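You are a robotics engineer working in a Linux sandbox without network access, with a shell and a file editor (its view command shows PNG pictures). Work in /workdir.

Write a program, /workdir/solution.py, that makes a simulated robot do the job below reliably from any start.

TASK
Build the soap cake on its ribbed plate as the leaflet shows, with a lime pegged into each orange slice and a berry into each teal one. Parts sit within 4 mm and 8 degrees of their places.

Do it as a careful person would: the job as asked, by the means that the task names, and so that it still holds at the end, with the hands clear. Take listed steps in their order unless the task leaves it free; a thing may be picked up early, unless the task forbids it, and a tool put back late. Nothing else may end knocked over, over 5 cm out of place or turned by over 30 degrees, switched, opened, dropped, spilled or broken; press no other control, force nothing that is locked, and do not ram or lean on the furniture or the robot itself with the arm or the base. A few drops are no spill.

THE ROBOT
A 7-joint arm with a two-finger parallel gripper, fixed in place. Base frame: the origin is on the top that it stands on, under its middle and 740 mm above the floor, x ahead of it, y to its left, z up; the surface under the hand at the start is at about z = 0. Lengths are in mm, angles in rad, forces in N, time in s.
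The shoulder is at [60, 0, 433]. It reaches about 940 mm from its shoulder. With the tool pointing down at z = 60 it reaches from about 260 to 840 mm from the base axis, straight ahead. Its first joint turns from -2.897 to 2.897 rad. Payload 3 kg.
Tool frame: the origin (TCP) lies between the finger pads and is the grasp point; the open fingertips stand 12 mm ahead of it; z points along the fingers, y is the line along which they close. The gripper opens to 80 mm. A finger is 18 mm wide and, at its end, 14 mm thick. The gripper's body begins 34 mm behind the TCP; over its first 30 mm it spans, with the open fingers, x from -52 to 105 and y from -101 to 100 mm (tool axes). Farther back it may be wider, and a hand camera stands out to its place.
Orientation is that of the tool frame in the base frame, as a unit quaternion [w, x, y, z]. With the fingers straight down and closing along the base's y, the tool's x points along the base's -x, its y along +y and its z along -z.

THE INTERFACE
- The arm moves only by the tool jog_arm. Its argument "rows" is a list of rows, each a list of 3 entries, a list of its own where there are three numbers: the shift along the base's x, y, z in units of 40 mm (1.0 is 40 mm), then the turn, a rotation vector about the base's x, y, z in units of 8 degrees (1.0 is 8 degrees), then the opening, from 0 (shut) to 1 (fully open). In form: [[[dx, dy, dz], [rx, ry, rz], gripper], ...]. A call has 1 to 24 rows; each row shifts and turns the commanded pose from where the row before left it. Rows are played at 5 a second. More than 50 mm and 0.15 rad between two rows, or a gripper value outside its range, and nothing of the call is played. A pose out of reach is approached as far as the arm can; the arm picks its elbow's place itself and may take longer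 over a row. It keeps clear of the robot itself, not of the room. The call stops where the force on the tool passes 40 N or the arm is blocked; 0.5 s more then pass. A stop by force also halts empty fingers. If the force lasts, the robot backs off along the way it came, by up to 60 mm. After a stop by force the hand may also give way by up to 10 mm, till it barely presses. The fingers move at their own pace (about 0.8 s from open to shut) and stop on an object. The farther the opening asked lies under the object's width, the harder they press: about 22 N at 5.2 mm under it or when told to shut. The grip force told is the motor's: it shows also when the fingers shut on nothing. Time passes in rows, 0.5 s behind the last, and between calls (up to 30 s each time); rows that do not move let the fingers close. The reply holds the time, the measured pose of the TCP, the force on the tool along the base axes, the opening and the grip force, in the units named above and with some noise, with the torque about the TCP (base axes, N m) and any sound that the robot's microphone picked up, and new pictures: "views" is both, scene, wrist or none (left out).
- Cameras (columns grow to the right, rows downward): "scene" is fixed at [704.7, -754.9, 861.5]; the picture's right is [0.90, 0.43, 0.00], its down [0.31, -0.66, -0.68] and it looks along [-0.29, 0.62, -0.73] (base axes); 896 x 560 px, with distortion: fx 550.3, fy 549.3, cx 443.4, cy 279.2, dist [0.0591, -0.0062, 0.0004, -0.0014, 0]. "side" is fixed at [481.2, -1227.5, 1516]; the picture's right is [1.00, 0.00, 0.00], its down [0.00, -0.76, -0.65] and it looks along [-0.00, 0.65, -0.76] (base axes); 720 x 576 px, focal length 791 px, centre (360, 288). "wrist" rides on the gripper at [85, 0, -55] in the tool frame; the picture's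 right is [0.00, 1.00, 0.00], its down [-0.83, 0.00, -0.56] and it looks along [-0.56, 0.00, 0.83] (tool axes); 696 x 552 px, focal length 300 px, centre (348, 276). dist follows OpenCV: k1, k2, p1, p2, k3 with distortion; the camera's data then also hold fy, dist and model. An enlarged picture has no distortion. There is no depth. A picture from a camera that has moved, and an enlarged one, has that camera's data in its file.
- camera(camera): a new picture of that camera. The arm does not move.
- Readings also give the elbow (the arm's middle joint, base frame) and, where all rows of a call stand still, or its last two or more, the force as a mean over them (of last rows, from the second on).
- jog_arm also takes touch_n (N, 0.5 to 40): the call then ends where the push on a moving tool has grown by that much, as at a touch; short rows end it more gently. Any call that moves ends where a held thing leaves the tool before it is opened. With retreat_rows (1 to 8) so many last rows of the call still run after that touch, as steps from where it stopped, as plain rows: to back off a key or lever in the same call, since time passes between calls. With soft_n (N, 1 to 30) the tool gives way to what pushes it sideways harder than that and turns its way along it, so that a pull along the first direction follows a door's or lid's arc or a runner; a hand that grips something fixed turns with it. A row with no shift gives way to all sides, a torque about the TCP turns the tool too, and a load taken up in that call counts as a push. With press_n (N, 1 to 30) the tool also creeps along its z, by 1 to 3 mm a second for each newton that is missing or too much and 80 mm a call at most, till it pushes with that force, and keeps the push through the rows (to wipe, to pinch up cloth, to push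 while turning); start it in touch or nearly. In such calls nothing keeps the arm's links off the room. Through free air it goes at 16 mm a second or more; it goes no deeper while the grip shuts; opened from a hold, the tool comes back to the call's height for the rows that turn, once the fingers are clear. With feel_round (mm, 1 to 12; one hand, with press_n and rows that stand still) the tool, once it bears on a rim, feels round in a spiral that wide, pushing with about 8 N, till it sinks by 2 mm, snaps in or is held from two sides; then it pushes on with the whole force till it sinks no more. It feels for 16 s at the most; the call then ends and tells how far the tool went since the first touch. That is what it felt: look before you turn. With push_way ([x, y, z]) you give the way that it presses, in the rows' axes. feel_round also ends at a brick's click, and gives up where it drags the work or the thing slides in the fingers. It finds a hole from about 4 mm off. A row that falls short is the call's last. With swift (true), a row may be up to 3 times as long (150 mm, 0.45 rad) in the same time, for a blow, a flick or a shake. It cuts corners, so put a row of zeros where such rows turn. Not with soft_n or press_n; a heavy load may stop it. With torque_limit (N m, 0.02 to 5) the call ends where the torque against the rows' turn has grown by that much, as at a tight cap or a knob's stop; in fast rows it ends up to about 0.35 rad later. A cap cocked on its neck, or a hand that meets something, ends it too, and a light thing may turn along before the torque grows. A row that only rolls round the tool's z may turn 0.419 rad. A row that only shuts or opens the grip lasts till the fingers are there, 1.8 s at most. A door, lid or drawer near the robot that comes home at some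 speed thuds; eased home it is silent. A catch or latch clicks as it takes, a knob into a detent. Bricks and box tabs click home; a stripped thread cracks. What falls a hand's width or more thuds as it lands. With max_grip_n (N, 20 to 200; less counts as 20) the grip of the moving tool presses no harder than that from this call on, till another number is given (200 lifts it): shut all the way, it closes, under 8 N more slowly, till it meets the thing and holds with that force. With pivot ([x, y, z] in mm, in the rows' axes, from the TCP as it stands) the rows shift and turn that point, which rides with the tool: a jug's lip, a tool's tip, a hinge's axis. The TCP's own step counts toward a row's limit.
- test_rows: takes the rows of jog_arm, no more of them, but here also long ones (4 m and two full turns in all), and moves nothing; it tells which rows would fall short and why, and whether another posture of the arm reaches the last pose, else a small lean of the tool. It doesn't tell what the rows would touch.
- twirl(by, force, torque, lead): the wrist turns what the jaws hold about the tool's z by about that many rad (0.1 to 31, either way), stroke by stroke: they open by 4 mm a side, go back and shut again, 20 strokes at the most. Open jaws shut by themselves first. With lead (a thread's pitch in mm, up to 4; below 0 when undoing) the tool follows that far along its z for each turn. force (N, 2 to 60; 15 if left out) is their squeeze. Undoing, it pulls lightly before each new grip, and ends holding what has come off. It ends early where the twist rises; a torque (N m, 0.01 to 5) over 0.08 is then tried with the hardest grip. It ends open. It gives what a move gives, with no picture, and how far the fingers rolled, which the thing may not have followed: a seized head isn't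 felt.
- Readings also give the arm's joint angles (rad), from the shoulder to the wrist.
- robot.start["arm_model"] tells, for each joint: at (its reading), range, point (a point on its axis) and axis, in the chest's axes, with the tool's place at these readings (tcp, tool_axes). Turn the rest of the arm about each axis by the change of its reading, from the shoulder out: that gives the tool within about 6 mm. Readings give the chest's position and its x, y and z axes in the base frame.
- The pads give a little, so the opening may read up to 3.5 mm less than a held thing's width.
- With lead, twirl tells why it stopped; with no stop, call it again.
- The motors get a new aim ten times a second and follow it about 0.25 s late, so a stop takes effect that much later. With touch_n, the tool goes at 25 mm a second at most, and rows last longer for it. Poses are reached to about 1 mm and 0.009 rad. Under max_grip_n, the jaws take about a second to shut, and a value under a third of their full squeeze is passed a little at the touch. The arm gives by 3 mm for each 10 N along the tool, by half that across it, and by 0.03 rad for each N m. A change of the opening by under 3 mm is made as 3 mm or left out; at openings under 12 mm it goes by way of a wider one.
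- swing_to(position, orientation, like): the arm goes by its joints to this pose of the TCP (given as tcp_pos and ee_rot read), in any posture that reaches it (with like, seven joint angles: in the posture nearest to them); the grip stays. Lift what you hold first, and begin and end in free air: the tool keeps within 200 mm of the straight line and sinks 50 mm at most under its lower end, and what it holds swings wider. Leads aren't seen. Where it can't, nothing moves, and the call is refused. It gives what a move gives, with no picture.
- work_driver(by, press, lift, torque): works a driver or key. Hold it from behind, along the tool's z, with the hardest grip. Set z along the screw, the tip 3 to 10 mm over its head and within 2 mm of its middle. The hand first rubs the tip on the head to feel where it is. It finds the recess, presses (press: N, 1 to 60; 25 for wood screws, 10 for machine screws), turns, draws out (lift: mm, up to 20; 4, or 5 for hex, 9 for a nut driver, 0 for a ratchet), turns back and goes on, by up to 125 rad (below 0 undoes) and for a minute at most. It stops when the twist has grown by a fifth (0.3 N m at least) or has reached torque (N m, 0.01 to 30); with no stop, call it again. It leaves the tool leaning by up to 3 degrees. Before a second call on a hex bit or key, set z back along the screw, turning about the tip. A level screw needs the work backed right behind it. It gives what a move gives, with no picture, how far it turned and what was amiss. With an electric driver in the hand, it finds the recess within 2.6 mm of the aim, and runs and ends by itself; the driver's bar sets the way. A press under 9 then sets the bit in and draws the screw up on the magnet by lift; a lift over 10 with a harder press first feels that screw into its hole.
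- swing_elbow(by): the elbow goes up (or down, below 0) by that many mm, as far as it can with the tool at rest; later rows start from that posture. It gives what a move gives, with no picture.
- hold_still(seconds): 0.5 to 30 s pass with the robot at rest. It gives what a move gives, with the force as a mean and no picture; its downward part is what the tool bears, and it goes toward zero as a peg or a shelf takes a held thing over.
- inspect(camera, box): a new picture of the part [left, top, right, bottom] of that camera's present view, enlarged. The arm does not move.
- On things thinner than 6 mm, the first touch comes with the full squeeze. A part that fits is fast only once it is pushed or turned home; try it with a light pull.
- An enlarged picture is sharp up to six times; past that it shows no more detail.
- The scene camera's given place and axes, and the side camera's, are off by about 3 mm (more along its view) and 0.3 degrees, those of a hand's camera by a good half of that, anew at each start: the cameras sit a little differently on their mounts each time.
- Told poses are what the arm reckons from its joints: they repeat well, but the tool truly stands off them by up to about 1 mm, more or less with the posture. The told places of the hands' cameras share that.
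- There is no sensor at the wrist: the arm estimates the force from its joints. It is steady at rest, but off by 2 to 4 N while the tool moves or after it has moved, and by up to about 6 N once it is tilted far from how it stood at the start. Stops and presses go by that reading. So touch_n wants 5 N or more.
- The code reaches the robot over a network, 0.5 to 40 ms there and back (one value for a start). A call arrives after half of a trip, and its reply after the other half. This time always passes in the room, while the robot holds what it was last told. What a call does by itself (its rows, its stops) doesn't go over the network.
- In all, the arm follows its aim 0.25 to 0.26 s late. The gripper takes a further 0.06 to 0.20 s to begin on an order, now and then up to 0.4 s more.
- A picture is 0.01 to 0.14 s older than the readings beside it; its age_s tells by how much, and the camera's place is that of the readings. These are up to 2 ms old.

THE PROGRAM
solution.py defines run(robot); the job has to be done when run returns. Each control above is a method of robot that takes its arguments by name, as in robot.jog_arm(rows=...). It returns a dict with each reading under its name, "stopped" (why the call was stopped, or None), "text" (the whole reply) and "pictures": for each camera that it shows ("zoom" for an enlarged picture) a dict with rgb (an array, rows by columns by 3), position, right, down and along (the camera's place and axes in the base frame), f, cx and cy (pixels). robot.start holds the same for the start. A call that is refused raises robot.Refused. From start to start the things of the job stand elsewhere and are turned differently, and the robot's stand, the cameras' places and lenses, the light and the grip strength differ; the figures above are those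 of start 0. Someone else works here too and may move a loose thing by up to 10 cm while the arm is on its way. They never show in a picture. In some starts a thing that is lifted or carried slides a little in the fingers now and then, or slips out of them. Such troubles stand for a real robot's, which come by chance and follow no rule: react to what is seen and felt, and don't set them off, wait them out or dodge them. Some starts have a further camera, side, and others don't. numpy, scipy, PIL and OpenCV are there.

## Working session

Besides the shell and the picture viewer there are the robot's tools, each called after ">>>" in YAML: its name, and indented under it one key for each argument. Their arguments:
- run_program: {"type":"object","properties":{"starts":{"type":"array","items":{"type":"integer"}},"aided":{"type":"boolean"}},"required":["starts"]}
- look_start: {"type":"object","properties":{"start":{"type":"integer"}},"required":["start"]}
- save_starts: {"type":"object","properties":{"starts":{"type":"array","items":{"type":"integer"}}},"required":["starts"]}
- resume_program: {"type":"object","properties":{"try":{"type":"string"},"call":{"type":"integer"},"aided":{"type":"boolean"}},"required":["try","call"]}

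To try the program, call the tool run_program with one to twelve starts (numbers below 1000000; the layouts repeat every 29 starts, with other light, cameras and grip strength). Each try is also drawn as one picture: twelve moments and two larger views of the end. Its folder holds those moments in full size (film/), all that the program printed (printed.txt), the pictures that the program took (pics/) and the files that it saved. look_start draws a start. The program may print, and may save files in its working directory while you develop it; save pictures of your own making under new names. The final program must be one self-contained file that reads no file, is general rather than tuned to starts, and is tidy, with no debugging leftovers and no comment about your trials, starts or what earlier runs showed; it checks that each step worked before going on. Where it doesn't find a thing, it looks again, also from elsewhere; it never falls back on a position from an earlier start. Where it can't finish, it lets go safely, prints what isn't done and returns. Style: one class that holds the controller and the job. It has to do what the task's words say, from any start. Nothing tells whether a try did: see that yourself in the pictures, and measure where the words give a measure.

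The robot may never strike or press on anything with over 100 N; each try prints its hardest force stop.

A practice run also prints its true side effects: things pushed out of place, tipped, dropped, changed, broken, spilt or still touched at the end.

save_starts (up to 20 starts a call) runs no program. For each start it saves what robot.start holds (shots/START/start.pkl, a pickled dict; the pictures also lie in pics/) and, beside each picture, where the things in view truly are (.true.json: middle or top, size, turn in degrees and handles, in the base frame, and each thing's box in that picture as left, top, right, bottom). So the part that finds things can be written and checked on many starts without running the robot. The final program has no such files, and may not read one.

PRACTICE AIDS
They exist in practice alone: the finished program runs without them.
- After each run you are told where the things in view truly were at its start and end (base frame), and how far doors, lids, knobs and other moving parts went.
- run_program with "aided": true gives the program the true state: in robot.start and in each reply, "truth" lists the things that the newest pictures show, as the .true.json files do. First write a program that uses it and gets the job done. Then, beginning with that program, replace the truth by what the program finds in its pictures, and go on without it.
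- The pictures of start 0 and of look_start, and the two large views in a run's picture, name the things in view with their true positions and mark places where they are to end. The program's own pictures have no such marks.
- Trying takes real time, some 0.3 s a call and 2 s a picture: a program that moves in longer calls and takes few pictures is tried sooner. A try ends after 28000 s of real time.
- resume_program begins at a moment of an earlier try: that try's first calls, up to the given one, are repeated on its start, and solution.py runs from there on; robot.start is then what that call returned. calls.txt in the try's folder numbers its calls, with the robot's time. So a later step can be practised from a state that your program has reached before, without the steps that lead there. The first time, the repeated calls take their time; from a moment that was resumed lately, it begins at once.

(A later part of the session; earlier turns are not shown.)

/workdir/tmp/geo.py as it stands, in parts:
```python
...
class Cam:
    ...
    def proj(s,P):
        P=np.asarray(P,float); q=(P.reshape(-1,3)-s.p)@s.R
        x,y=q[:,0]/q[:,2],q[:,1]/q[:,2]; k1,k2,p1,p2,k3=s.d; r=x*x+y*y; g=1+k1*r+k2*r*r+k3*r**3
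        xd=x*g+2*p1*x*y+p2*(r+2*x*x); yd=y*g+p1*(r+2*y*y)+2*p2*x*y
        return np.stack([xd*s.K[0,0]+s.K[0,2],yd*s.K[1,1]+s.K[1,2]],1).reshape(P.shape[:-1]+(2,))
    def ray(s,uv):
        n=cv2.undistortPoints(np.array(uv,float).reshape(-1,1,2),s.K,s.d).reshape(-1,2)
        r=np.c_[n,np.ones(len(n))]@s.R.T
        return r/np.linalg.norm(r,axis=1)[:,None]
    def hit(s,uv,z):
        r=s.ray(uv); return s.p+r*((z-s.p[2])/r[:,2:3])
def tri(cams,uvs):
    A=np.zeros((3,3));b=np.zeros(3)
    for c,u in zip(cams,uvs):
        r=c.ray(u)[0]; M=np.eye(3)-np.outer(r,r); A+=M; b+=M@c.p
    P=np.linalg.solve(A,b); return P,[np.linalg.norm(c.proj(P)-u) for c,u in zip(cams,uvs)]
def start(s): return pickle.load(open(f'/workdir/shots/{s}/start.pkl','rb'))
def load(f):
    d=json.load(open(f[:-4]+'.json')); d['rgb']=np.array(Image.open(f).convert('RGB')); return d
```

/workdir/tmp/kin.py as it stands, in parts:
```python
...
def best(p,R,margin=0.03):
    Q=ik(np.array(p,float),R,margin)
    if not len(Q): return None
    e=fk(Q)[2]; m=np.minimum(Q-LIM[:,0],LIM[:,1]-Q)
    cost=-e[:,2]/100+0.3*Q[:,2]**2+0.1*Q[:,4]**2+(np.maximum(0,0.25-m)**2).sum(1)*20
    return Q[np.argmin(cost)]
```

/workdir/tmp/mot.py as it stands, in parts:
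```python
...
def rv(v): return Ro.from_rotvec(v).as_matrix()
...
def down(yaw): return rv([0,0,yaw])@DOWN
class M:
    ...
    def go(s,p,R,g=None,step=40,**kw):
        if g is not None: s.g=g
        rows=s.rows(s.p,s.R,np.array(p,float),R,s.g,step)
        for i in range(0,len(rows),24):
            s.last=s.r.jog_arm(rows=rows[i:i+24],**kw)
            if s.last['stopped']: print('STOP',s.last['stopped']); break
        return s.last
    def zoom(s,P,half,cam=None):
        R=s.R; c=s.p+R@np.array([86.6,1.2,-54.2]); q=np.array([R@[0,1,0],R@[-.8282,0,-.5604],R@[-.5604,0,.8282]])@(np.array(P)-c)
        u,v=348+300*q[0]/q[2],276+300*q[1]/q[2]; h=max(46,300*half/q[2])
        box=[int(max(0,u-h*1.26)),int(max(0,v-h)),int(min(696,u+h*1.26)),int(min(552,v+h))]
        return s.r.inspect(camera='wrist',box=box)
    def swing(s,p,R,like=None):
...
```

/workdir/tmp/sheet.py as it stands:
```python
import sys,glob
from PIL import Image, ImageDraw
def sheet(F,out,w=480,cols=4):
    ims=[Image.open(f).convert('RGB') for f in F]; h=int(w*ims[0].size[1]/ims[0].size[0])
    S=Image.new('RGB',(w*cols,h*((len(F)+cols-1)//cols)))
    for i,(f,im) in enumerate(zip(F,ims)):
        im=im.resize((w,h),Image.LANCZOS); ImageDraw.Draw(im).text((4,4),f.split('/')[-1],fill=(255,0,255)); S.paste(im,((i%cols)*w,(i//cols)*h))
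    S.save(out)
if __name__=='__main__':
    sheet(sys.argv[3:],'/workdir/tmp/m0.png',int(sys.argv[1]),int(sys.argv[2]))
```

>>> run_program:
  starts: [3]

```text
start 3: the program ran to its end; ended at 38 s after 26 calls; force stops 0; side effects: none; picture: runs/006_start3/film.png
truly, at the start (base frame, mm): lemongrass soap slice middle [464.0, 287.0, 24.0], turned 52.0 degrees; pegged soap lime middle [531.0, 220.0, 25.0], turned 87.0 degrees; mint soap slice middle [594.0, 410.0, 25.0], turned -39.0 degrees; soap berry middle [237.0, 117.0, 9.0], turned -137.0 degrees; lemongrass soap slice middle [877.0, 203.0, 29.0], turned 20.0 degrees; pegged soap lime middle [318.0, 139.0, 16.0], turned 81.0 degrees; mint soap slice middle [695.0, 433.0, 29.0], turned 164.0 degrees; soap berry middle [366.0, -48.0, 30.0], turned -135.0 degrees; lemongrass soap slice middle [789.0, 369.0, 27.0], turned 13.0 degrees; pegged soap lime middle [474.0, -168.0, 25.0], turned 173.0 degrees; mint soap slice middle [710.0, 85.0, 29.0], turned 133.0 degrees; soap berry middle [346.0, -267.0, 26.0], turned -51.0 degrees; lemongrass soap slice middle [603.0, 182.0, 29.0], turned 135.0 degrees; pegged soap lime middle [509.0, -98.0, 25.0], turned -7.0 degrees; mint soap slice middle [667.0, 246.0, 29.0], turned 135.0 degrees; soap berry middle [587.0, -7.0, 26.0], turned 108.0 degrees
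truly, at the end (base frame, mm): lemongrass soap slice middle [464.0, 287.0, 24.0], turned 52.0 degrees; pegged soap lime middle [531.0, 220.0, 25.0], turned 87.0 degrees; mint soap slice middle [594.0, 410.0, 25.0], turned -39.0 degrees; soap berry middle [237.0, 117.0, 9.0], turned -137.0 degrees; lemongrass soap slice middle [877.0, 203.0, 29.0], turned 20.0 degrees; pegged soap lime middle [318.0, 139.0, 16.0], turned 81.0 degrees; mint soap slice middle [695.0, 433.0, 29.0], turned 164.0 degrees; soap berry middle [366.0, -48.0, 30.0], turned -135.0 degrees; lemongrass soap slice middle [789.0, 369.0, 27.0], turned 13.0 degrees; pegged soap lime middle [474.0, -168.0, 25.0], turned 173.0 degrees; mint soap slice middle [710.0, 85.0, 29.0], turned 133.0 degrees; soap berry middle [346.0, -267.0, 26.0], turned -51.0 degrees; lemongrass soap slice middle [603.0, 182.0, 29.0], turned 135.0 degrees; pegged soap lime middle [509.0, -98.0, 25.0], turned -7.0 degrees; mint soap slice middle [667.0, 246.0, 29.0], turned 135.0 degrees; soap berry middle [587.0, -7.0, 26.0], turned 108.0 degrees
swing [520. 330. 230.] [ 0.1 -0.4 -0.6] [-0.02  0.04  0.02  0.   -0.09 -0.01  0.06] 5.8
swing [520. 330. 230.] [-0.5 -0.3  0.3] [-0.03 -0.    0.03  0.   -0.01 -0.01  0.  ] 10.2
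swing [520. 330. 230.] [ 0.3 -0.1 -0.3] [-0.03  0.    0.03 -0.   -0.01 -0.01  0.  ] 13.1
swing [520. 330. 230.] [-0.2  0.2 -0.2] [ 0.01  0.   -0.    0.    0.01 -0.   -0.01] 18.1
swing [420   0 300] [-0.4 -0.2  0.4] [ 0.08 -0.   -0.09  0.   -0.    0.    0.  ] 23.8
swing [400 200 300] [0.  0.3 0.2] [ 0.02 -0.   -0.02  0.   -0.01 -0.    0.  ] 25.7
swing [ 400 -200  300] [ 0.1 -0.6 -0.1] [ 0.04  0.   -0.04  0.   -0.01 -0.01  0.01] 28.1
swing [360   0 200] [ 0.1 -0.3 -0.1] [-0.01 -0.    0.01  0.    0.02 -0.   -0.01] 30.4
swing [450 100 350] [0.3 0.4 0.5] [ 0.01  0.   -0.01 -0.    0.    0.   -0.  ] 35.2
swing [400   0 350] [-0.3 -0.1 -0.3] [-0.01 -0.    0.01  0.    0.01 -0.   -0.01] 36.4
swing [530 160 350] [ 0.2  0.4 -0.5] [-0.01  0.    0.01 -0.   -0.    0.    0.  ] 37.9
```

```bash
cd /workdir; ls runs/006_start3/pics | grep png | tr '\n' ' '; python3 - <<'E'
import sys,glob; sys.path.insert(0,'/workdir/tmp')
from geo import *
log=json.load(open('runs/006_start3/log.json')); F=sorted(glob.glob('runs/006_start3/pics/*zoom.png'))
out=[]
for i in (0,2,4,6):
    c=Cam(load(F[i])); p,R,_=log[i]; p=np.array(p);R=np.array(R)
    a=np.arange(-130,130,0.55); z=np.arange(-270,30,0.55); Z,A=np.meshgrid(z,a,indexing='ij')
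    L=np.stack([A,0*A,Z],-1) if i<4 else np.stack([0*A,A,Z],-1)
    uv=c.proj(p+L@R.T).astype(np.float32); im=cv2.remap(c.rgb,uv[...,0],uv[...,1],cv2.INTER_LINEAR)
    ov=im.copy()
    for g in range(-120,130,20):
        k=int((g+130)/.55); cv2.line(ov,(k,0),(k,999),(255,0,0) if g==0 else (0,0,255),1); cv2.putText(im,str(g),(k-10,10),0,.3,(255,255,0))
    for g in range(-260,30,20):
        k=int((g+270)/.55); cv2.line(ov,(0,k),(999,k),(255,0,0) if g==0 else (0,0,255),1); cv2.putText(im,str(g),(0,k),0,.3,(255,255,0))
    out.append(cv2.addWeighted(im,.8,ov,.2,0)); print(np.linalg.norm(c.p-p))
Image.fromarray(np.hstack(out)).save('tmp/m1.png')
E
python3 tmp/sheet.py 500 4 runs/006_start3/pics/0[1-9]*wrist.png
```

```text
000_scene.png 000_side.png 000_wrist.png 003_zoom.png 004_zoom.png 006_zoom.png 007_zoom.png 010_zoom.png 011_zoom.png 014_zoom.png 015_zoom.png 018_wrist.png 020_wrist.png 022_wrist.png 025_wrist.png 027_wrist.png 030_wrist.png 032_wrist.png 791.4079921254271
790.5984252450799
791.0066687455927
790.6912418890196
```

View /workdir/tmp/m1.png

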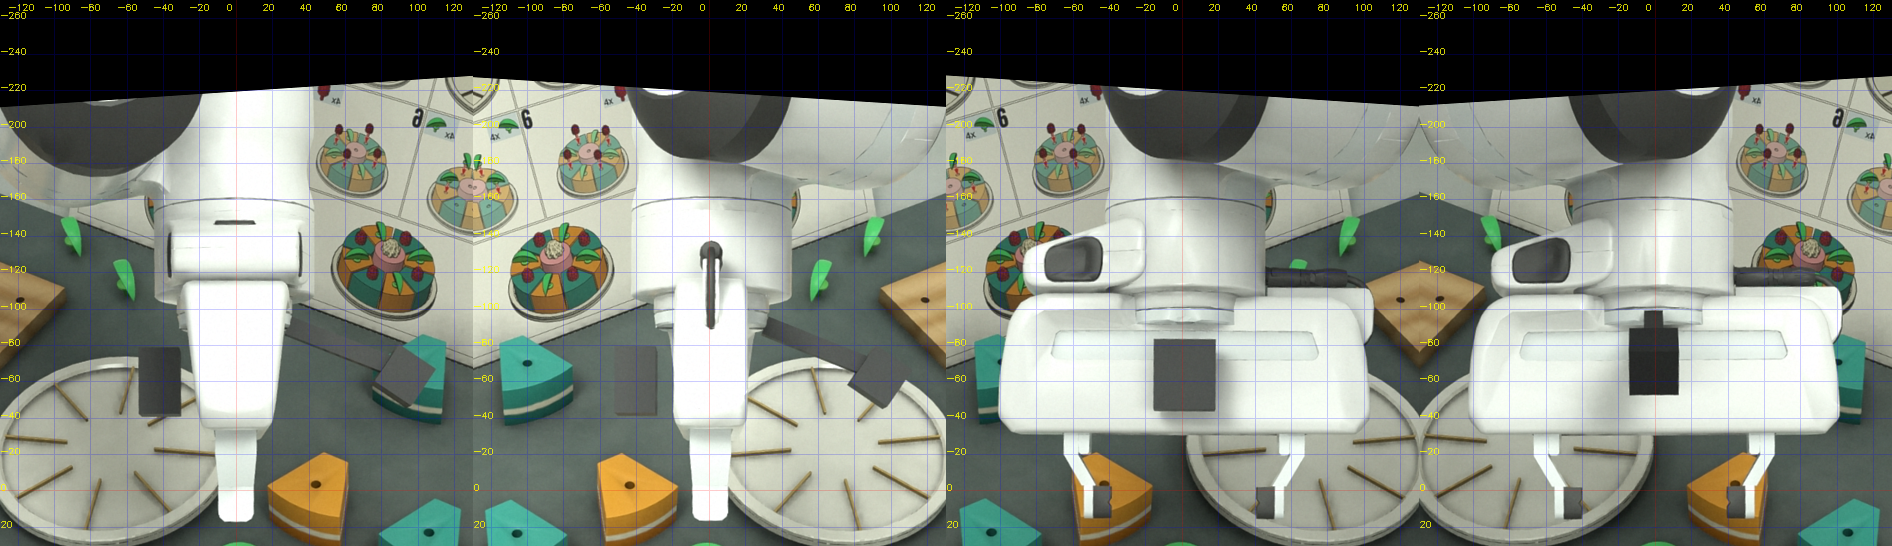

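View /workdir/tmp/m0.png

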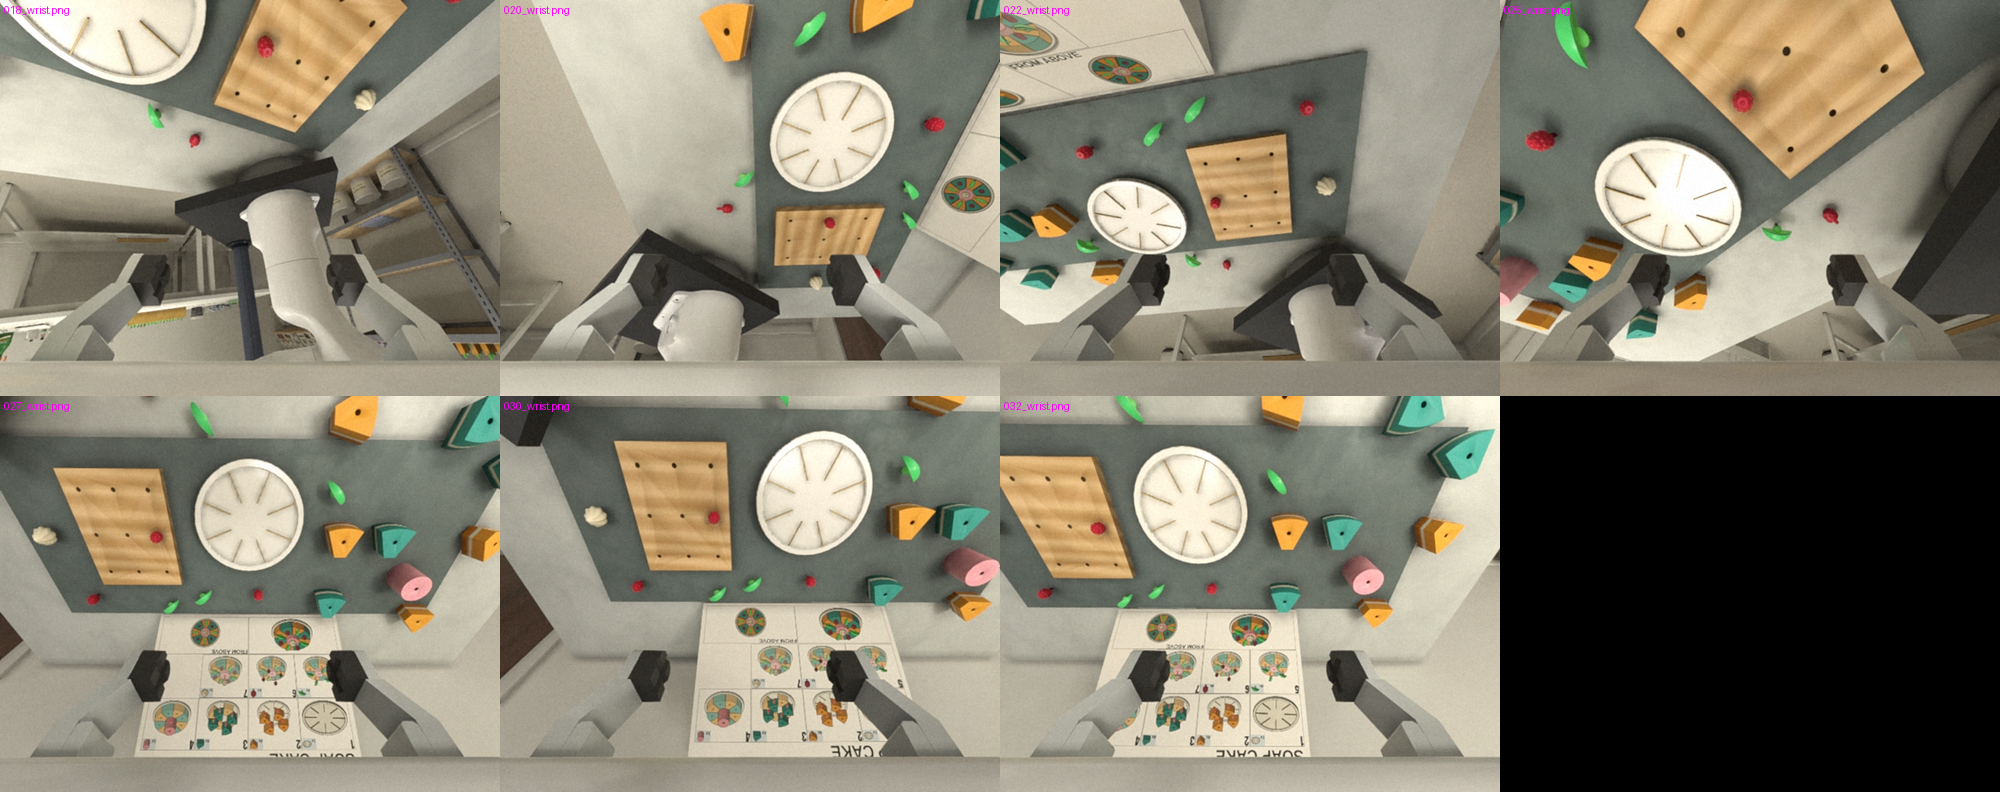

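```bash
cd /workdir; python3 - <<'E'
import sys,glob; sys.path.insert(0,'/workdir/tmp')
from geo import *
np.set_printoptions(precision=1,suppress=True)
F=sorted(glob.glob('runs/006_start3/pics/0[1-9]*wrist.png')); C=[Cam(load(f)) for f in F]
def P(i,x,y): return np.array([x-(i%4)*500,y-(i//4)*396])*696/500
def T(n,*obs): 
    r=tri([C[o[0]] for o in obs],[P(*o) for o in obs]); print(n,r[0],np.round(r[1],1))
T('stand -y top',(0,337,169),(1,778,316),(2,1356,261))
T('stand -y bot',(0,333,157),(1,778,301),(2,1354,243))
T('stand +y top',(0,175,209),(2,1234,328))
T('stand +y bot',(0,176,200),(1,648,230),(2,1235,319))
T('leaf BR',(2,1214,74),(4,162,616),(5,704,604),(6,1119,610))
T('leaf BL',(4,338,617),(5,885,604),(6,1297,609))
T('leaf TL?',(4,384,756),(6,1309,756))
T('mat',(2,1366,51),(4,72,612),(5,611,601))
for o in [(4,53,468),(4,161,469),(4,182,585),(4,104,584),(5,613,441),(5,726,443),(5,732,570),(5,650,570)]: print(C[o[0]].hit(P(*o),24))
T('board',(4,53,468),(5,613,441),(0,296,132),(3,1924,72))
sift=cv2.SIFT_create(); K=[sift.detectAndCompute(cv2.cvtColor(c.rgb,cv2.COLOR_RGB2GRAY),None) for c in C[4:]]
pts=[]
for a,b in((0,1),(0,2),(1,2)):
    for m,n in cv2.BFMatcher().knnMatch(K[a][1],K[b][1],k=2):
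        if m.distance<.75*n.distance:
            p,e=tri([C[4+a],C[4+b]],[np.array(K[a][0][m.queryIdx].pt),np.array(K[b][0][m.trainIdx].pt)])
            if max(e)<.6 and 75<p[2]<330: pts.append(p)
pts=np.array(pts); u=np.array([1,1,0])/2**.5; n=np.array([1,-1,0])/2**.5
print(len(pts)); A=np.c_[pts@u,pts[:,2],np.ones(len(pts))]; w=np.ones(len(pts))
for i in range(20):
    x=np.linalg.lstsq(A*w[:,None],pts@n*w,rcond=None)[0]; r=A@x-pts@n; w=1/np.sqrt(1+(r/2)**2)
print(np.round(x,4).tolist(),np.median(abs(r)),(abs(r)<4).sum(),(pts@u)[abs(r)<4].min(),(pts@u)[abs(r)<4].max(),pts[abs(r)<4,2].max())
d=start(3); 
for c,uv in ((Cam(d['pictures']['scene']),[(262,27),(332,223),(549,130)]),(Cam(d['pictures']['side']),[(172,203),(276,99),(244,304)])):
    N=n-x[0]*u-x[1]*np.array([0,0,1]); r=c.ray(uv); Q=c.p+r*((x[2]-c.p@N)/(r@N))[:,None]; print(np.c_[Q@u,Q@n,Q[:,2]])
print('mat u,n',np.array([[911,233],[678,467],[317,-355]])@np.array([u[:2],n[:2]]).T, 'plate',np.array([461.7,87])@np.array([u[:2],n[:2]]).T)
E
```

```text
stand -y top [ 128.3 -133.2   92.6] [5.4 3.2 9.6]
stand -y bot [ 122.9 -140.5   54.5] [5.1 5.5 9.2]
stand +y top [148.4 214.5  87.8] [1. 1.]
stand +y bot [146.5 214.4  65.2] [1.4 0.5 1. ]
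leaf BR [ 477.3 -220.4    4.8] [0.3 0.6 0.4 0.5]
leaf BL [774.3  77.4   4.1] [2.6 1.1 2.1]
leaf TL? [738.8  55.5 295.9] [3.2 3.2]
mat [ 323.1 -364.7    1.8] [2.9 1.1 1.1]
[[196.8 -67.4  24. ]]
[[313.1  48.1  24. ]]
[[ 457.6 -101.4   24. ]]
[[ 343.1 -213.1   24. ]]
[[195.6 -70.3  24. ]]
[[311.1  43.2  24. ]]
[[ 456.7 -102.    24. ]]
[[ 342.7 -216.7   24. ]]
board [195.1 -70.5  20.9] [0.9 1.  1.  3.1]
386
[0.001, 0.5717, 494.3678] 1.1096946828864702 354 204.34104201847964 594.4912550211748 244.17510732449125
[[594.  644.8 262.1]
 [598.5 497.1   3.7]
 [170.6 493.5  -1.9]]
[[603.3 642.8 258.7]
 [178.8 641.9 257.7]
 [600.  499.9   8.6]]
mat u,n [[808.9 479.4]
 [809.6 149.2]
 [-26.9 475.2]] plate [388. 265.]
```

```bash
cd /workdir; python3 - <<'E'
import sys,glob; sys.path.insert(0,'/workdir/tmp')
from geo import *
F=sorted(glob.glob('runs/006_start3/pics/0[1-9]*wrist.png')); C=[Cam(load(f)) for f in F]
out=[]
def draw(c,box,S):
    im=(255*(c.rgb/255.)**.55).astype(np.uint8)[box[1]:box[3],box[0]:box[2]]; im=cv2.resize(im,None,fx=S,fy=S,interpolation=cv2.INTER_CUBIC)
    for z in (60,90):
        uv=(c.proj(np.array([[150,-135,z],[150,215,z],[-200,215,z],[-200,-135,z]]))-box[:2])*S
        for p in uv: cv2.circle(im,tuple(int(v) for v in p),3,(255,0,0) if z==90 else (0,255,0),-1)
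    return im
out=[draw(C[0],[220,190,500,390],2.4),draw(C[1],[140,290,420,490],2.4),draw(C[2],[300,300,580,500],2.4)]
Image.fromarray(np.hstack(out)).save('tmp/m0.png')
E
```

```text
(no output)
```

View /workdir/tmp/m0.png

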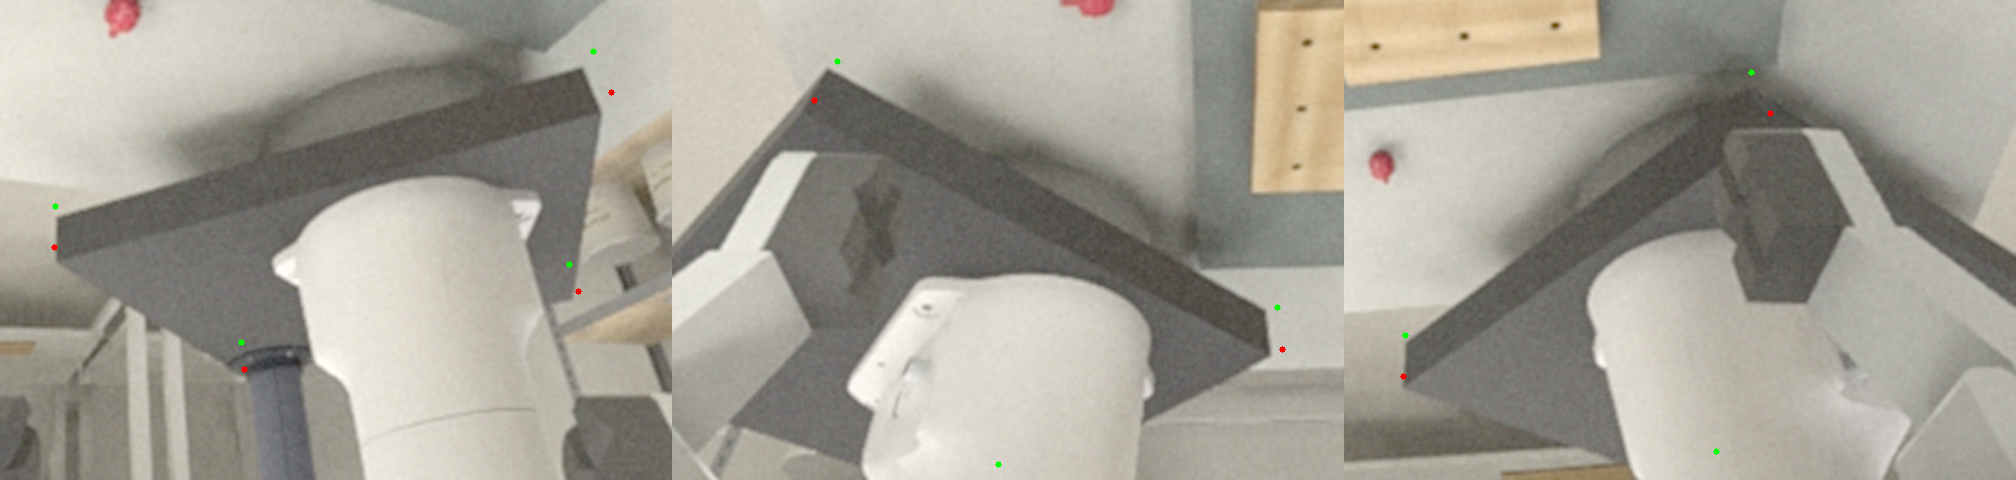

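```bash
cd /workdir; python3 - <<'E'
import sys,glob; sys.path.insert(0,'/workdir/tmp')
from geo import *
np.set_printoptions(precision=1,suppress=True)
F=sorted(glob.glob('runs/006_start3/pics/0[1-9]*wrist.png')); C=[Cam(load(f)) for f in F]
B=[[220,190],[140,290],[300,300]]
def P(i,x,y): return np.array([x-i*672,y])/2.4+B[i]
def T(n,*obs): 
    r=tri([C[o[0]] for o in obs],[P(*o) for o in obs]); print(n,r[0],np.round(r[1],1))
T('-y top',(0,601,110),(1,1270,355)); T('-y bot',(0,583,68),(1,1265,311),(2,1746,88))
T('+y top',(0,57,261),(2,1404,386)); T('+y bot',(0,58,216),(1,829,69),(2,1405,343))
print('pedestal',C[0].hit([P(0,*a) for a in [(270,135),(330,88),(420,66),(490,76)]],0))
print('base',C[0].hit([P(0,*a) for a in [(300,222),(350,190),(430,176),(490,188)]],100))
E
```

```text
-y top [ 143.8 -127.7   94.8] [0.4 0.4]
-y bot [ 145.6 -126.7   64.2] [1.2 0.4 1.3]
+y top [149.7 213.   98.9] [0.8 0.8]
+y bot [148.3 215.7  65.7] [1.1 0.7 0.8]
pedestal [[ 73.9  81.6   0. ]
 [108.7  24.8   0. ]
 [103.4 -39.3   0. ]
 [ 67.8 -86.3   0. ]]
base [[114.9  60.3 100. ]
 [138.6  21.4 100. ]
 [129.4 -26.6 100. ]
 [ 92.8 -60.9 100. ]]
```

```bash
cd /workdir
python3 - <<'E'
import sys,glob; sys.path.insert(0,'/workdir/tmp')
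from geo import *; from truth import truth
np.set_printoptions(precision=2,suppress=True,linewidth=200)
def wb(rgb):
    f=rgb.reshape(-1,3)[::7].astype(float); mx,mn=f.max(1),f.min(1)
    k=(mx-mn<0.3*mx)&(mx>90)&(mx<250); m=np.median(f[k]/f[k].mean(1,keepdims=True),0); return m
import matplotlib; matplotlib.use('Agg'); import matplotlib.pyplot as plt
fig,ax=plt.subplots(2,1,figsize=(19,11))
G=[]
H=[np.zeros((100,360)) for _ in range(2)]
for s in range(29):
    d=start(s)
    for j,k in enumerate(('scene','wrist')):
        c=Cam(d['pictures'][k]); g=wb(c.rgb); G.append(g)
        im=cv2.GaussianBlur(c.rgb.astype(np.float32)/g.astype(np.float32)/255,(0,0),.7); hsv=cv2.cvtColor(im,cv2.COLOR_RGB2HSV)
        m=hsv[...,2]>.1
        H[j]+=np.histogram2d(hsv[m][:,1],hsv[m][:,0],[100,360],[[0,1],[0,360]])[0]
G=np.array(G); print(G.min(0),G.max(0))
for j in range(2): ax[j].imshow(np.log1p(H[j]),origin='lower',aspect='auto',extent=[0,360,0,1],cmap='nipy_spectral'); ax[j].set_xticks(range(0,361,10))
plt.tight_layout(); plt.savefig('tmp/m0.png',dpi=80)
E
```

```text
Traceback (most recent call last):
  File "<stdin>", line 7, in <module>
ModuleNotFoundError: No module named 'matplotlib'
```

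```bash
cd /workdir; python3 - <<'E'
import sys,glob; sys.path.insert(0,'/workdir/tmp')
from geo import *; from truth import truth
np.set_printoptions(precision=2,suppress=True,linewidth=200)
def wb(rgb):
    f=rgb.reshape(-1,3)[::7].astype(float); mx,mn=f.max(1),f.min(1)
    k=(mx-mn<0.3*mx)&(mx>90)&(mx<250); m=np.median(f[k]/f[k].mean(1,keepdims=True),0); return m
G=[]
H=[np.zeros((100,360)) for _ in range(2)]
for s in range(29):
    d=start(s)
    for j,k in enumerate(('scene','wrist')):
        c=Cam(d['pictures'][k]); g=wb(c.rgb); G.append(g)
        im=cv2.GaussianBlur(c.rgb.astype(np.float32)/g.astype(np.float32)/255,(0,0),.7); hsv=cv2.cvtColor(im,cv2.COLOR_RGB2HSV)
        m=hsv[...,2]>.1
        H[j]+=np.histogram2d(hsv[m][:,1],hsv[m][:,0],[100,360],[[0,1],[0,360]])[0]
G=np.array(G); print(G.min(0),G.max(0))
out=[]
for j in range(2):
    a=np.log1p(H[j])[::-1]; a=cv2.applyColorMap((np.clip(a/9,0,1)*255).astype(np.uint8),cv2.COLORMAP_TURBO); a=cv2.resize(a,(1440,350),interpolation=cv2.INTER_NEAREST)
    for h in range(0,360,20): cv2.putText(a,str(h),(h*4,10),0,.4,(255,255,255)); cv2.line(a,(h*4,0),(h*4,350),(128,128,128))
    for t in range(1,10): cv2.putText(a,'.%d'%t,(1000,350-35*t),0,.4,(255,255,255)); cv2.line(a,(0,350-35*t),(1440,350-35*t),(128,128,128))
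    out.append(a)
cv2.imwrite('tmp/m0.png',np.vstack(out))
E
```

```text
[0.89 1.   0.89] [1.1  1.05 1.07]
```

View /workdir/tmp/m0.png

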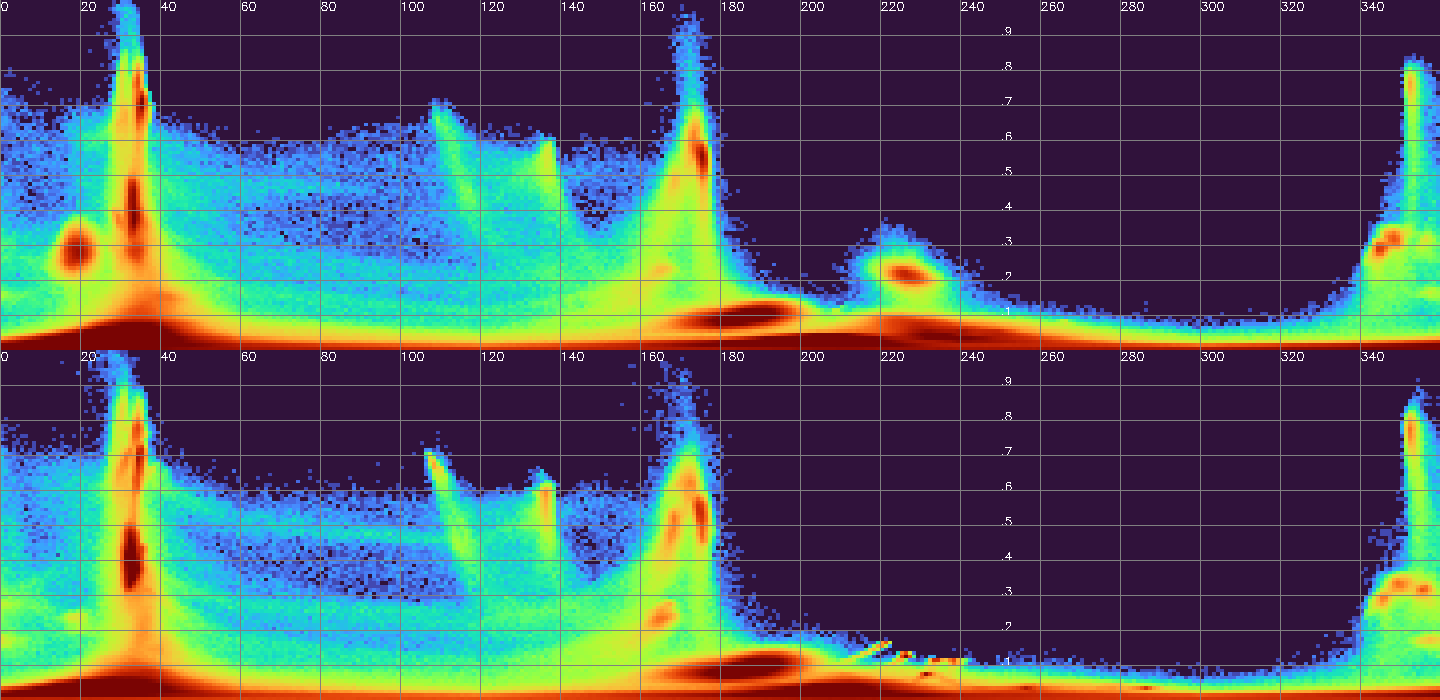

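```bash
cd /workdir; cat > tmp/vis.py <<'E'
import numpy as np, cv2
from types import SimpleNamespace as Record
from scipy.spatial.transform import Rotation
def turn(v): return cv2.Rodrigues(np.asarray(v,float))[0]
COLOURS={'orange':(24,42,.57,1.1,.12),'teal':(158,186,.36,1.1,.07),'core':(325,372,.17,.46,.2),'lime':(88,148,.27,1.1,.1),'berry':(335,370,.47,1.1,.08),'cream':(15,65,.08,.34,.3),'wood':(24,44,.24,.57,.2)}
def white_balance(rgb):
    f=rgb.reshape(-1,3)[::7].astype(float); hi,lo=f.max(1),f.min(1)
    f=f[(hi-lo<.3*hi)&(hi>90)&(hi<250)]
    return np.median(f/f.mean(1,keepdims=True),0).astype(np.float32)
def make_view(pic,gains):
    R=np.array([pic['right'],pic['down'],pic['along']],float).T; u,_,v=np.linalg.svd(R)
    img=cv2.GaussianBlur(pic['rgb'].astype(np.float32)/(255*gains),(0,0),.7)
    return Record(p=np.array(pic['position'],float),R=u@v,f=pic['f'],c=np.array([pic['cx'],pic['cy']],float),img=img,hsv=cv2.cvtColor(img,cv2.COLOR_RGB2HSV),cache={})
def project(v,P):
    q=(np.asarray(P,float)-v.p)@v.R; return q[...,:2]/q[...,2:]*v.f+v.c
def mask(v,kind):
    h0,h1,s0,s1,v0=COLOURS[kind]; h,s,val=cv2.split(v.hsv)
    m=(((h-h0)%360<h1-h0)&(s>s0)&(s<s1)&(val>v0)).astype(np.uint8)
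    return cv2.morphologyEx(cv2.morphologyEx(m,cv2.MORPH_OPEN,np.ones((3,3))),cv2.MORPH_CLOSE,np.ones((3,3)))
def sample(img,uv):
    uv=uv.astype(np.float32); return cv2.remap(img,uv[...,0],uv[...,1],cv2.INTER_LINEAR,borderMode=cv2.BORDER_REPLICATE)
def outline(v,kind):
    m=mask(v,kind); X=[c[:,0] for c in cv2.findContours(m,cv2.RETR_EXTERNAL,cv2.CHAIN_APPROX_NONE)[0] if len(c)>12]
    X=np.concatenate(X); h,w=m.shape; X=X[(X>3).all(1)&(X[:,0]<w-4)&(X[:,1]<h-4)]
    b=cv2.GaussianBlur(m.astype(np.float32),(0,0),2.5)
    N=-np.stack([cv2.Sobel(b,-1,1,0),cv2.Sobel(b,-1,0,1)],-1)[X[:,1],X[:,0]]; N/=np.linalg.norm(N,axis=1,keepdims=True)+1e-9
    t=np.arange(-4,5.1,.5); prof=sample(v.img,X[:,None]+t[:,None]*N[:,None])
    a,b=prof[:,:3].mean(1),prof[:,-3:].mean(1); d=a-b
    s=np.clip(np.einsum('ntc,nc->nt',prof-b[:,None],d)/((d*d).sum(1)[:,None]+1e-6),0,1)
    return X+N*(t[0]-.25+.5*s.sum(1))[:,None],N
def dist(v,pieces,R,p,X):
    D=[]
    for V in pieces:
        uv=project(v,V@R.T+p); H=uv[cv2.convexHull(uv.astype(np.float32),returnPoints=False)[:,0]]
        E=np.roll(H,-1,0)-H; N=E[:,::-1]*[1,-1]/(np.linalg.norm(E,axis=1)[:,None]+1e-9)
        D.append((X@N.T-(N*H).sum(1)).max(1))
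    return np.min(D,0)
def lathe(profile,n=24):
    a=np.arange(n)*2*np.pi/n
    return np.concatenate([np.c_[r*np.cos(a),r*np.sin(a),np.full(n,z)] for r,z in profile])
E
cat > tmp/shapefit.py <<'E'
import sys,glob; sys.path.insert(0,'/workdir/tmp')
from vis import *; from geo import load,start,Image
from scipy.optimize import least_squares
import copy
np.set_printoptions(precision=2,suppress=True,linewidth=200)
def slice_m(s):
    xi,yi,xo,yo,xm=s[:5]; h=40
    Rr=((xm-xo)**2+yo**2)/(2*(xm-xo)); a=np.linspace(-1,1,9)*np.arcsin(yo/Rr)
    P=np.r_[[[xi,-yi],[xi,yi]],np.c_[xm-Rr+Rr*np.cos(a),Rr*np.sin(a)]]
    return [np.r_[np.c_[P,np.zeros(len(P))],np.c_[P,np.full(len(P),h)]]]
def lime_m(s):
    L,z0,h,w,w0,rc,zc0,zc1,rp,pw=s
    a=np.linspace(0,np.pi,25); V=[]
    for k in(-1,0,1): V.append(np.c_[k*(w0+(w-w0)*np.sin(a)**pw),L*np.cos(a),z0+(h+(.3 if k==0 else 0))*np.sin(a)])
    return [np.concatenate(V),lathe([(rc,zc0),(rc,zc1),(2,z0+2)]),lathe([(rp-1,0),(rp,1.5),(rp,zc0+1)])]
def berry_m(s):
    return [lathe(list(zip(s[:6],[s[6],15,19.5,24,28.5,s[7]]))),lathe([(s[8]-1,0),(s[8],1.5),(s[8],13)])]
def fit(files,kind,model,s0,p0,yaw0,gains,prior,he0=np.zeros(6),fit_he=False,tilt=False,out=None,z_sig=.3):
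    V=[make_view(load(f),gains) for f in files]; O=[]
    for v in V:
        X,N=outline(v,kind); k=np.abs(dist(v,model(s0),turn([0,0,yaw0]),np.array(p0,float),X))*np.linalg.norm(v.p-p0)/v.f<4.5; O.append(X[k][::3])
    n=len(s0)
    def cams(x):
        he=x[n+6:n+12]; W=[]
        for i,v in enumerate(V):
            w=copy.copy(v); w.p=v.p+v.R@(he[:3]+np.r_[x[n+12+2*i:n+14+2*i],0]); w.R=v.R@turn(he[3:]/100); W.append(w)
        return W
    def pose(x): return turn([x[n+4],x[n+5],0])@turn([0,0,x[n+3]]),x[n:n+3]
    def res(x,rob=True):
        P=model(x[:n]); R,p=pose(x)
        r=np.concatenate([dist(w,P,R,p,X)*np.linalg.norm(w.p-p)/w.f for w,X in zip(cams(x),O)])
        if not rob: return r
        r=np.sign(r)*sc*np.sqrt(np.log1p((r/sc)**2))
        return np.r_[r,(x[:n]-s0)/prior*.3,(x[n+6:n+12]-he0)*(np.array([.2,.2,.2,1.5,1.5,1.5]) if fit_he else 100),x[n+12:]*1.,(x[n+2]-p0[2])/z_sig,x[n+4:n+6]*(1 if tilt else 1000)]
    x=np.r_[s0,p0,yaw0,0,0,he0,np.zeros(2*len(V))]
    for sc in (1.5,.5,.2): x=least_squares(res,x,max_nfev=25,x_scale='jac').x
    r=res(x,False); print(kind,'shape',x[:n],'pose',x[n:n+6],'he',x[n+6:n+12],'nuis',x[n+12:],'med',np.median(abs(r)).round(3))
    if out is not None:
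        for w,X in zip(cams(x),O):
            im=(np.clip(w.img,0,1)*255).astype(np.uint8); R,p=pose(x)
            for P in model(x[:n]): cv2.polylines(im,[(cv2.convexHull(project(w,P@R.T+p).astype(np.float32))*16).astype(np.int32)],True,(255,0,255),1,cv2.LINE_AA,4)
            out.append(im)
    return x,cams(x)
if __name__=='__main__':
    g=white_balance(start(3)['pictures']['wrist']['rgb']); F=sorted(glob.glob('/workdir/runs/004_start3/pics/*zoom.png')); out=[]
    x,W=fit(F[9:14],'teal',slice_m,np.array([-26.5,9.5,20,30,26.5]),[667,246,9],np.radians(135),g,np.array([.01,3,3,3,3]),fit_he=True,out=out); he=x[11:17]
    for w in W:
        d=((w.hsv[...,2]<.3)).astype(np.uint8); n,l,st,ce=cv2.connectedComponentsWithStats(d); c=project(w,[667,246,49]); i=np.argmin(np.linalg.norm(ce-c,axis=1))
        ys,xs=np.nonzero(l==i); r=np.c_[(np.c_[xs,ys]-w.c)/w.f,np.ones(len(xs))]@w.R.T; P=w.p+r*((x[7]+40-w.p[2])/r[:,2:]); Q=(P-x[5:8])@turn([0,0,x[8]]); print('hole',(Q.max(0)+Q.min(0))/2,Q.max(0)-Q.min(0))
    fit(F[0:5],'lime',lime_m,np.array([23.5,17,15.5,7,.4,7,11,12,3,1]),[318,139,0],np.radians(81),g,2,he,out=out)
    fit(F[5:9],'berry',berry_m,np.array([5,8,9.3,9,7.5,5,11,32,2.8]),[587,-7,9],0,g,2,he,out=out)
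    x,W=fit(F[14:15],'core',lambda s:[lathe([(s[0],0),(s[0],s[1])],48)],np.array([25,60.]),[765,236,9],0,g,5,he,out=out)
    Image.fromarray(np.vstack([np.hstack([cv2.resize(o,(440,349),interpolation=cv2.INTER_AREA) for o in [out[i] for i in I]]) for I in ([0,1,5,6],[8,10,11,14])])).save('/workdir/tmp/m0.png')
E
time python3 tmp/shapefit.py
```

```text
teal shape [-26.5    9.62  20.18  29.04  25.55] pose [664.83 246.51   8.98   2.35   0.    -0.  ] he [-0.29  3.   -4.33  0.2   0.07  0.05] nuis [-0.   -0.27 -0.42 -0.78  0.02  0.38  0.1   0.37  0.29  0.43] med 0.133
hole [ 2.95 -0.1  40.  ] [6.63 6.8  0.  ]
hole [ 2.73  1.92 40.  ] [6.94 7.02 0.  ]
hole [-1.66 -1.58 40.  ] [125.73 101.22   0.  ]
hole [ 6.16 -9.12 40.  ] [144.65 145.57   0.  ]
hole [ 1.36  0.24 40.  ] [6.83 6.86 0.  ]
lime shape [22.67 13.15 19.09  6.24  0.    7.15 12.84 14.57  2.19  1.06] pose [317.44 137.85  -0.09   1.41   0.    -0.  ] he [-0.29  3.   -4.33  0.2   0.07  0.05] nuis [ 0.08  0.42 -0.06  0.28  0.12  0.06  0.43  0.43  0.21  0.6 ] med 0.117
berry shape [ 5.    9.44  9.3   9.73  8.15  5.48 11.   32.64  1.81] pose [585.51  -6.67   9.01   0.13  -0.    -0.  ] he [-0.29  3.   -4.33  0.2   0.07  0.05] nuis [-0.07  0.06  0.27 -0.06  0.05 -0.03 -0.08  0.19] med 0.214
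core shape [26.97 56.88] pose [768.29 232.24   9.    -0.16   0.     0.  ] he [-0.29  3.   -4.33  0.2   0.07  0.05] nuis [-0. -0.] med 0.045
real	0m5.380s
user	0m9.107s
sys	0m0.231s
```

View /workdir/tmp/m0.png

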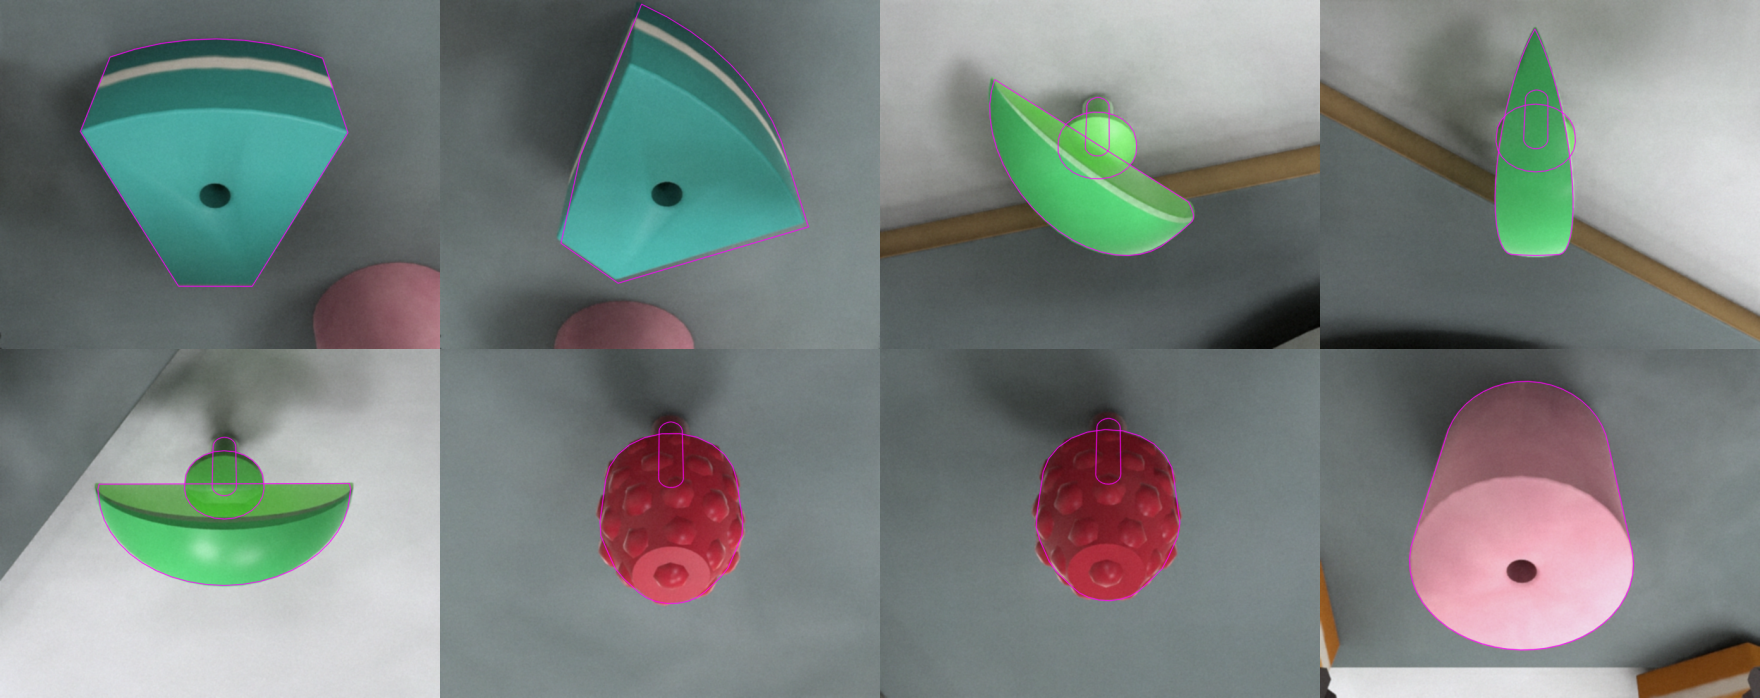

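```bash
cd /workdir; cat >> tmp/mot.py <<'E'
    def view(s,P,az,el,dist,half,below=0.0,full=False):
        """camera at azimuth az (deg, from the thing to the camera), elevation el; thing appears 'below' rad under the picture's middle"""
        az,el=np.radians([az,el]); c=np.array(P)+dist*np.array([np.cos(az)*np.cos(el),np.sin(az)*np.cos(el),np.sin(el)])
        tilt=np.pi/2-el-0.595-below
        R=rv([0,0,az])@rv([0,tilt,0])@down(np.pi)
        p=c-R@np.array([86.6,1.2,-54.2])
        import kin
        if kin.best(p,R) is None: print('no ik',az,el); return
        if s.p[2]<200: s.go(s.p+[0,0,200-s.p[2]],s.R)
        if p[2]<200:
            if not s.swing([p[0],p[1],200],R): return
        if not s.swing(p,R): return
        p0=s.p; s.last=s.r.hold_still(seconds=.7); print('creep',np.round(s.p-p0,1))
        if full: s.r.camera(camera='wrist')
        s.zoom(P,half); s.log.append(s.tag)
E
cat > solution.py <<'E'
import sys,os,time,json
sys.path.insert(0,'/workdir/tmp')
def run(robot):
    from mot import M,np,down,lg,rv,Ro
    m=M(robot); m.log=[]
    m.tag='board'
    for az,el,d,b in [(180,85,300,-.3),(90,80,350,-.3),(-90,80,350,0),(45,60,300,0),(135,50,330,0),(-135,60,380,.2),(90,60,250,0),(-90,60,250,-.2)]: m.view([327,-85,24],az,el,d,105,b)
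    m.tag='plate'
    for az,el,d,b in [(180,85,220,-.3),(90,80,220,-.3),(-90,80,220,-.3),(135,35,220,0),(-90,40,220,0)]: m.view([461,87,15],az,el,d,95,b)
    m.tag='slice'
    for az,el,d,b in [(180,55,150,0),(90,55,150,0),(-90,70,180,0),(135,80,180,-.2),(-160,40,200,0)]: m.view([667,246,29],az,el,d,42,b)
    m.tag='lime'
    for az,el,d,b in [(81,25,150,-.1),(126,25,150,-.1),(171-360,60,130,0),(36,45,130,0),(-9,60,130,-.2)]: m.view([318,139,17],az,el,d,28,b)
    m.tag='berry'
    for az,el,d,b in [(180,35,150,0),(135,30,160,0),(-150,40,140,0)]: m.view([587,-7,26],az,el,d,22,b)
    m.tag='cream'
    for az,el,d,b in [(-60,30,170,0),(-90,30,150,0),(-80,50,140,0),(-40,40,170,0)]: m.view([222,-183,26],az,el,d,24,b)
    m.go(m.p+[0,0,100],m.R)
    json.dump(m.log,open('log.json','w'))
E
```

```text
(no output)
```

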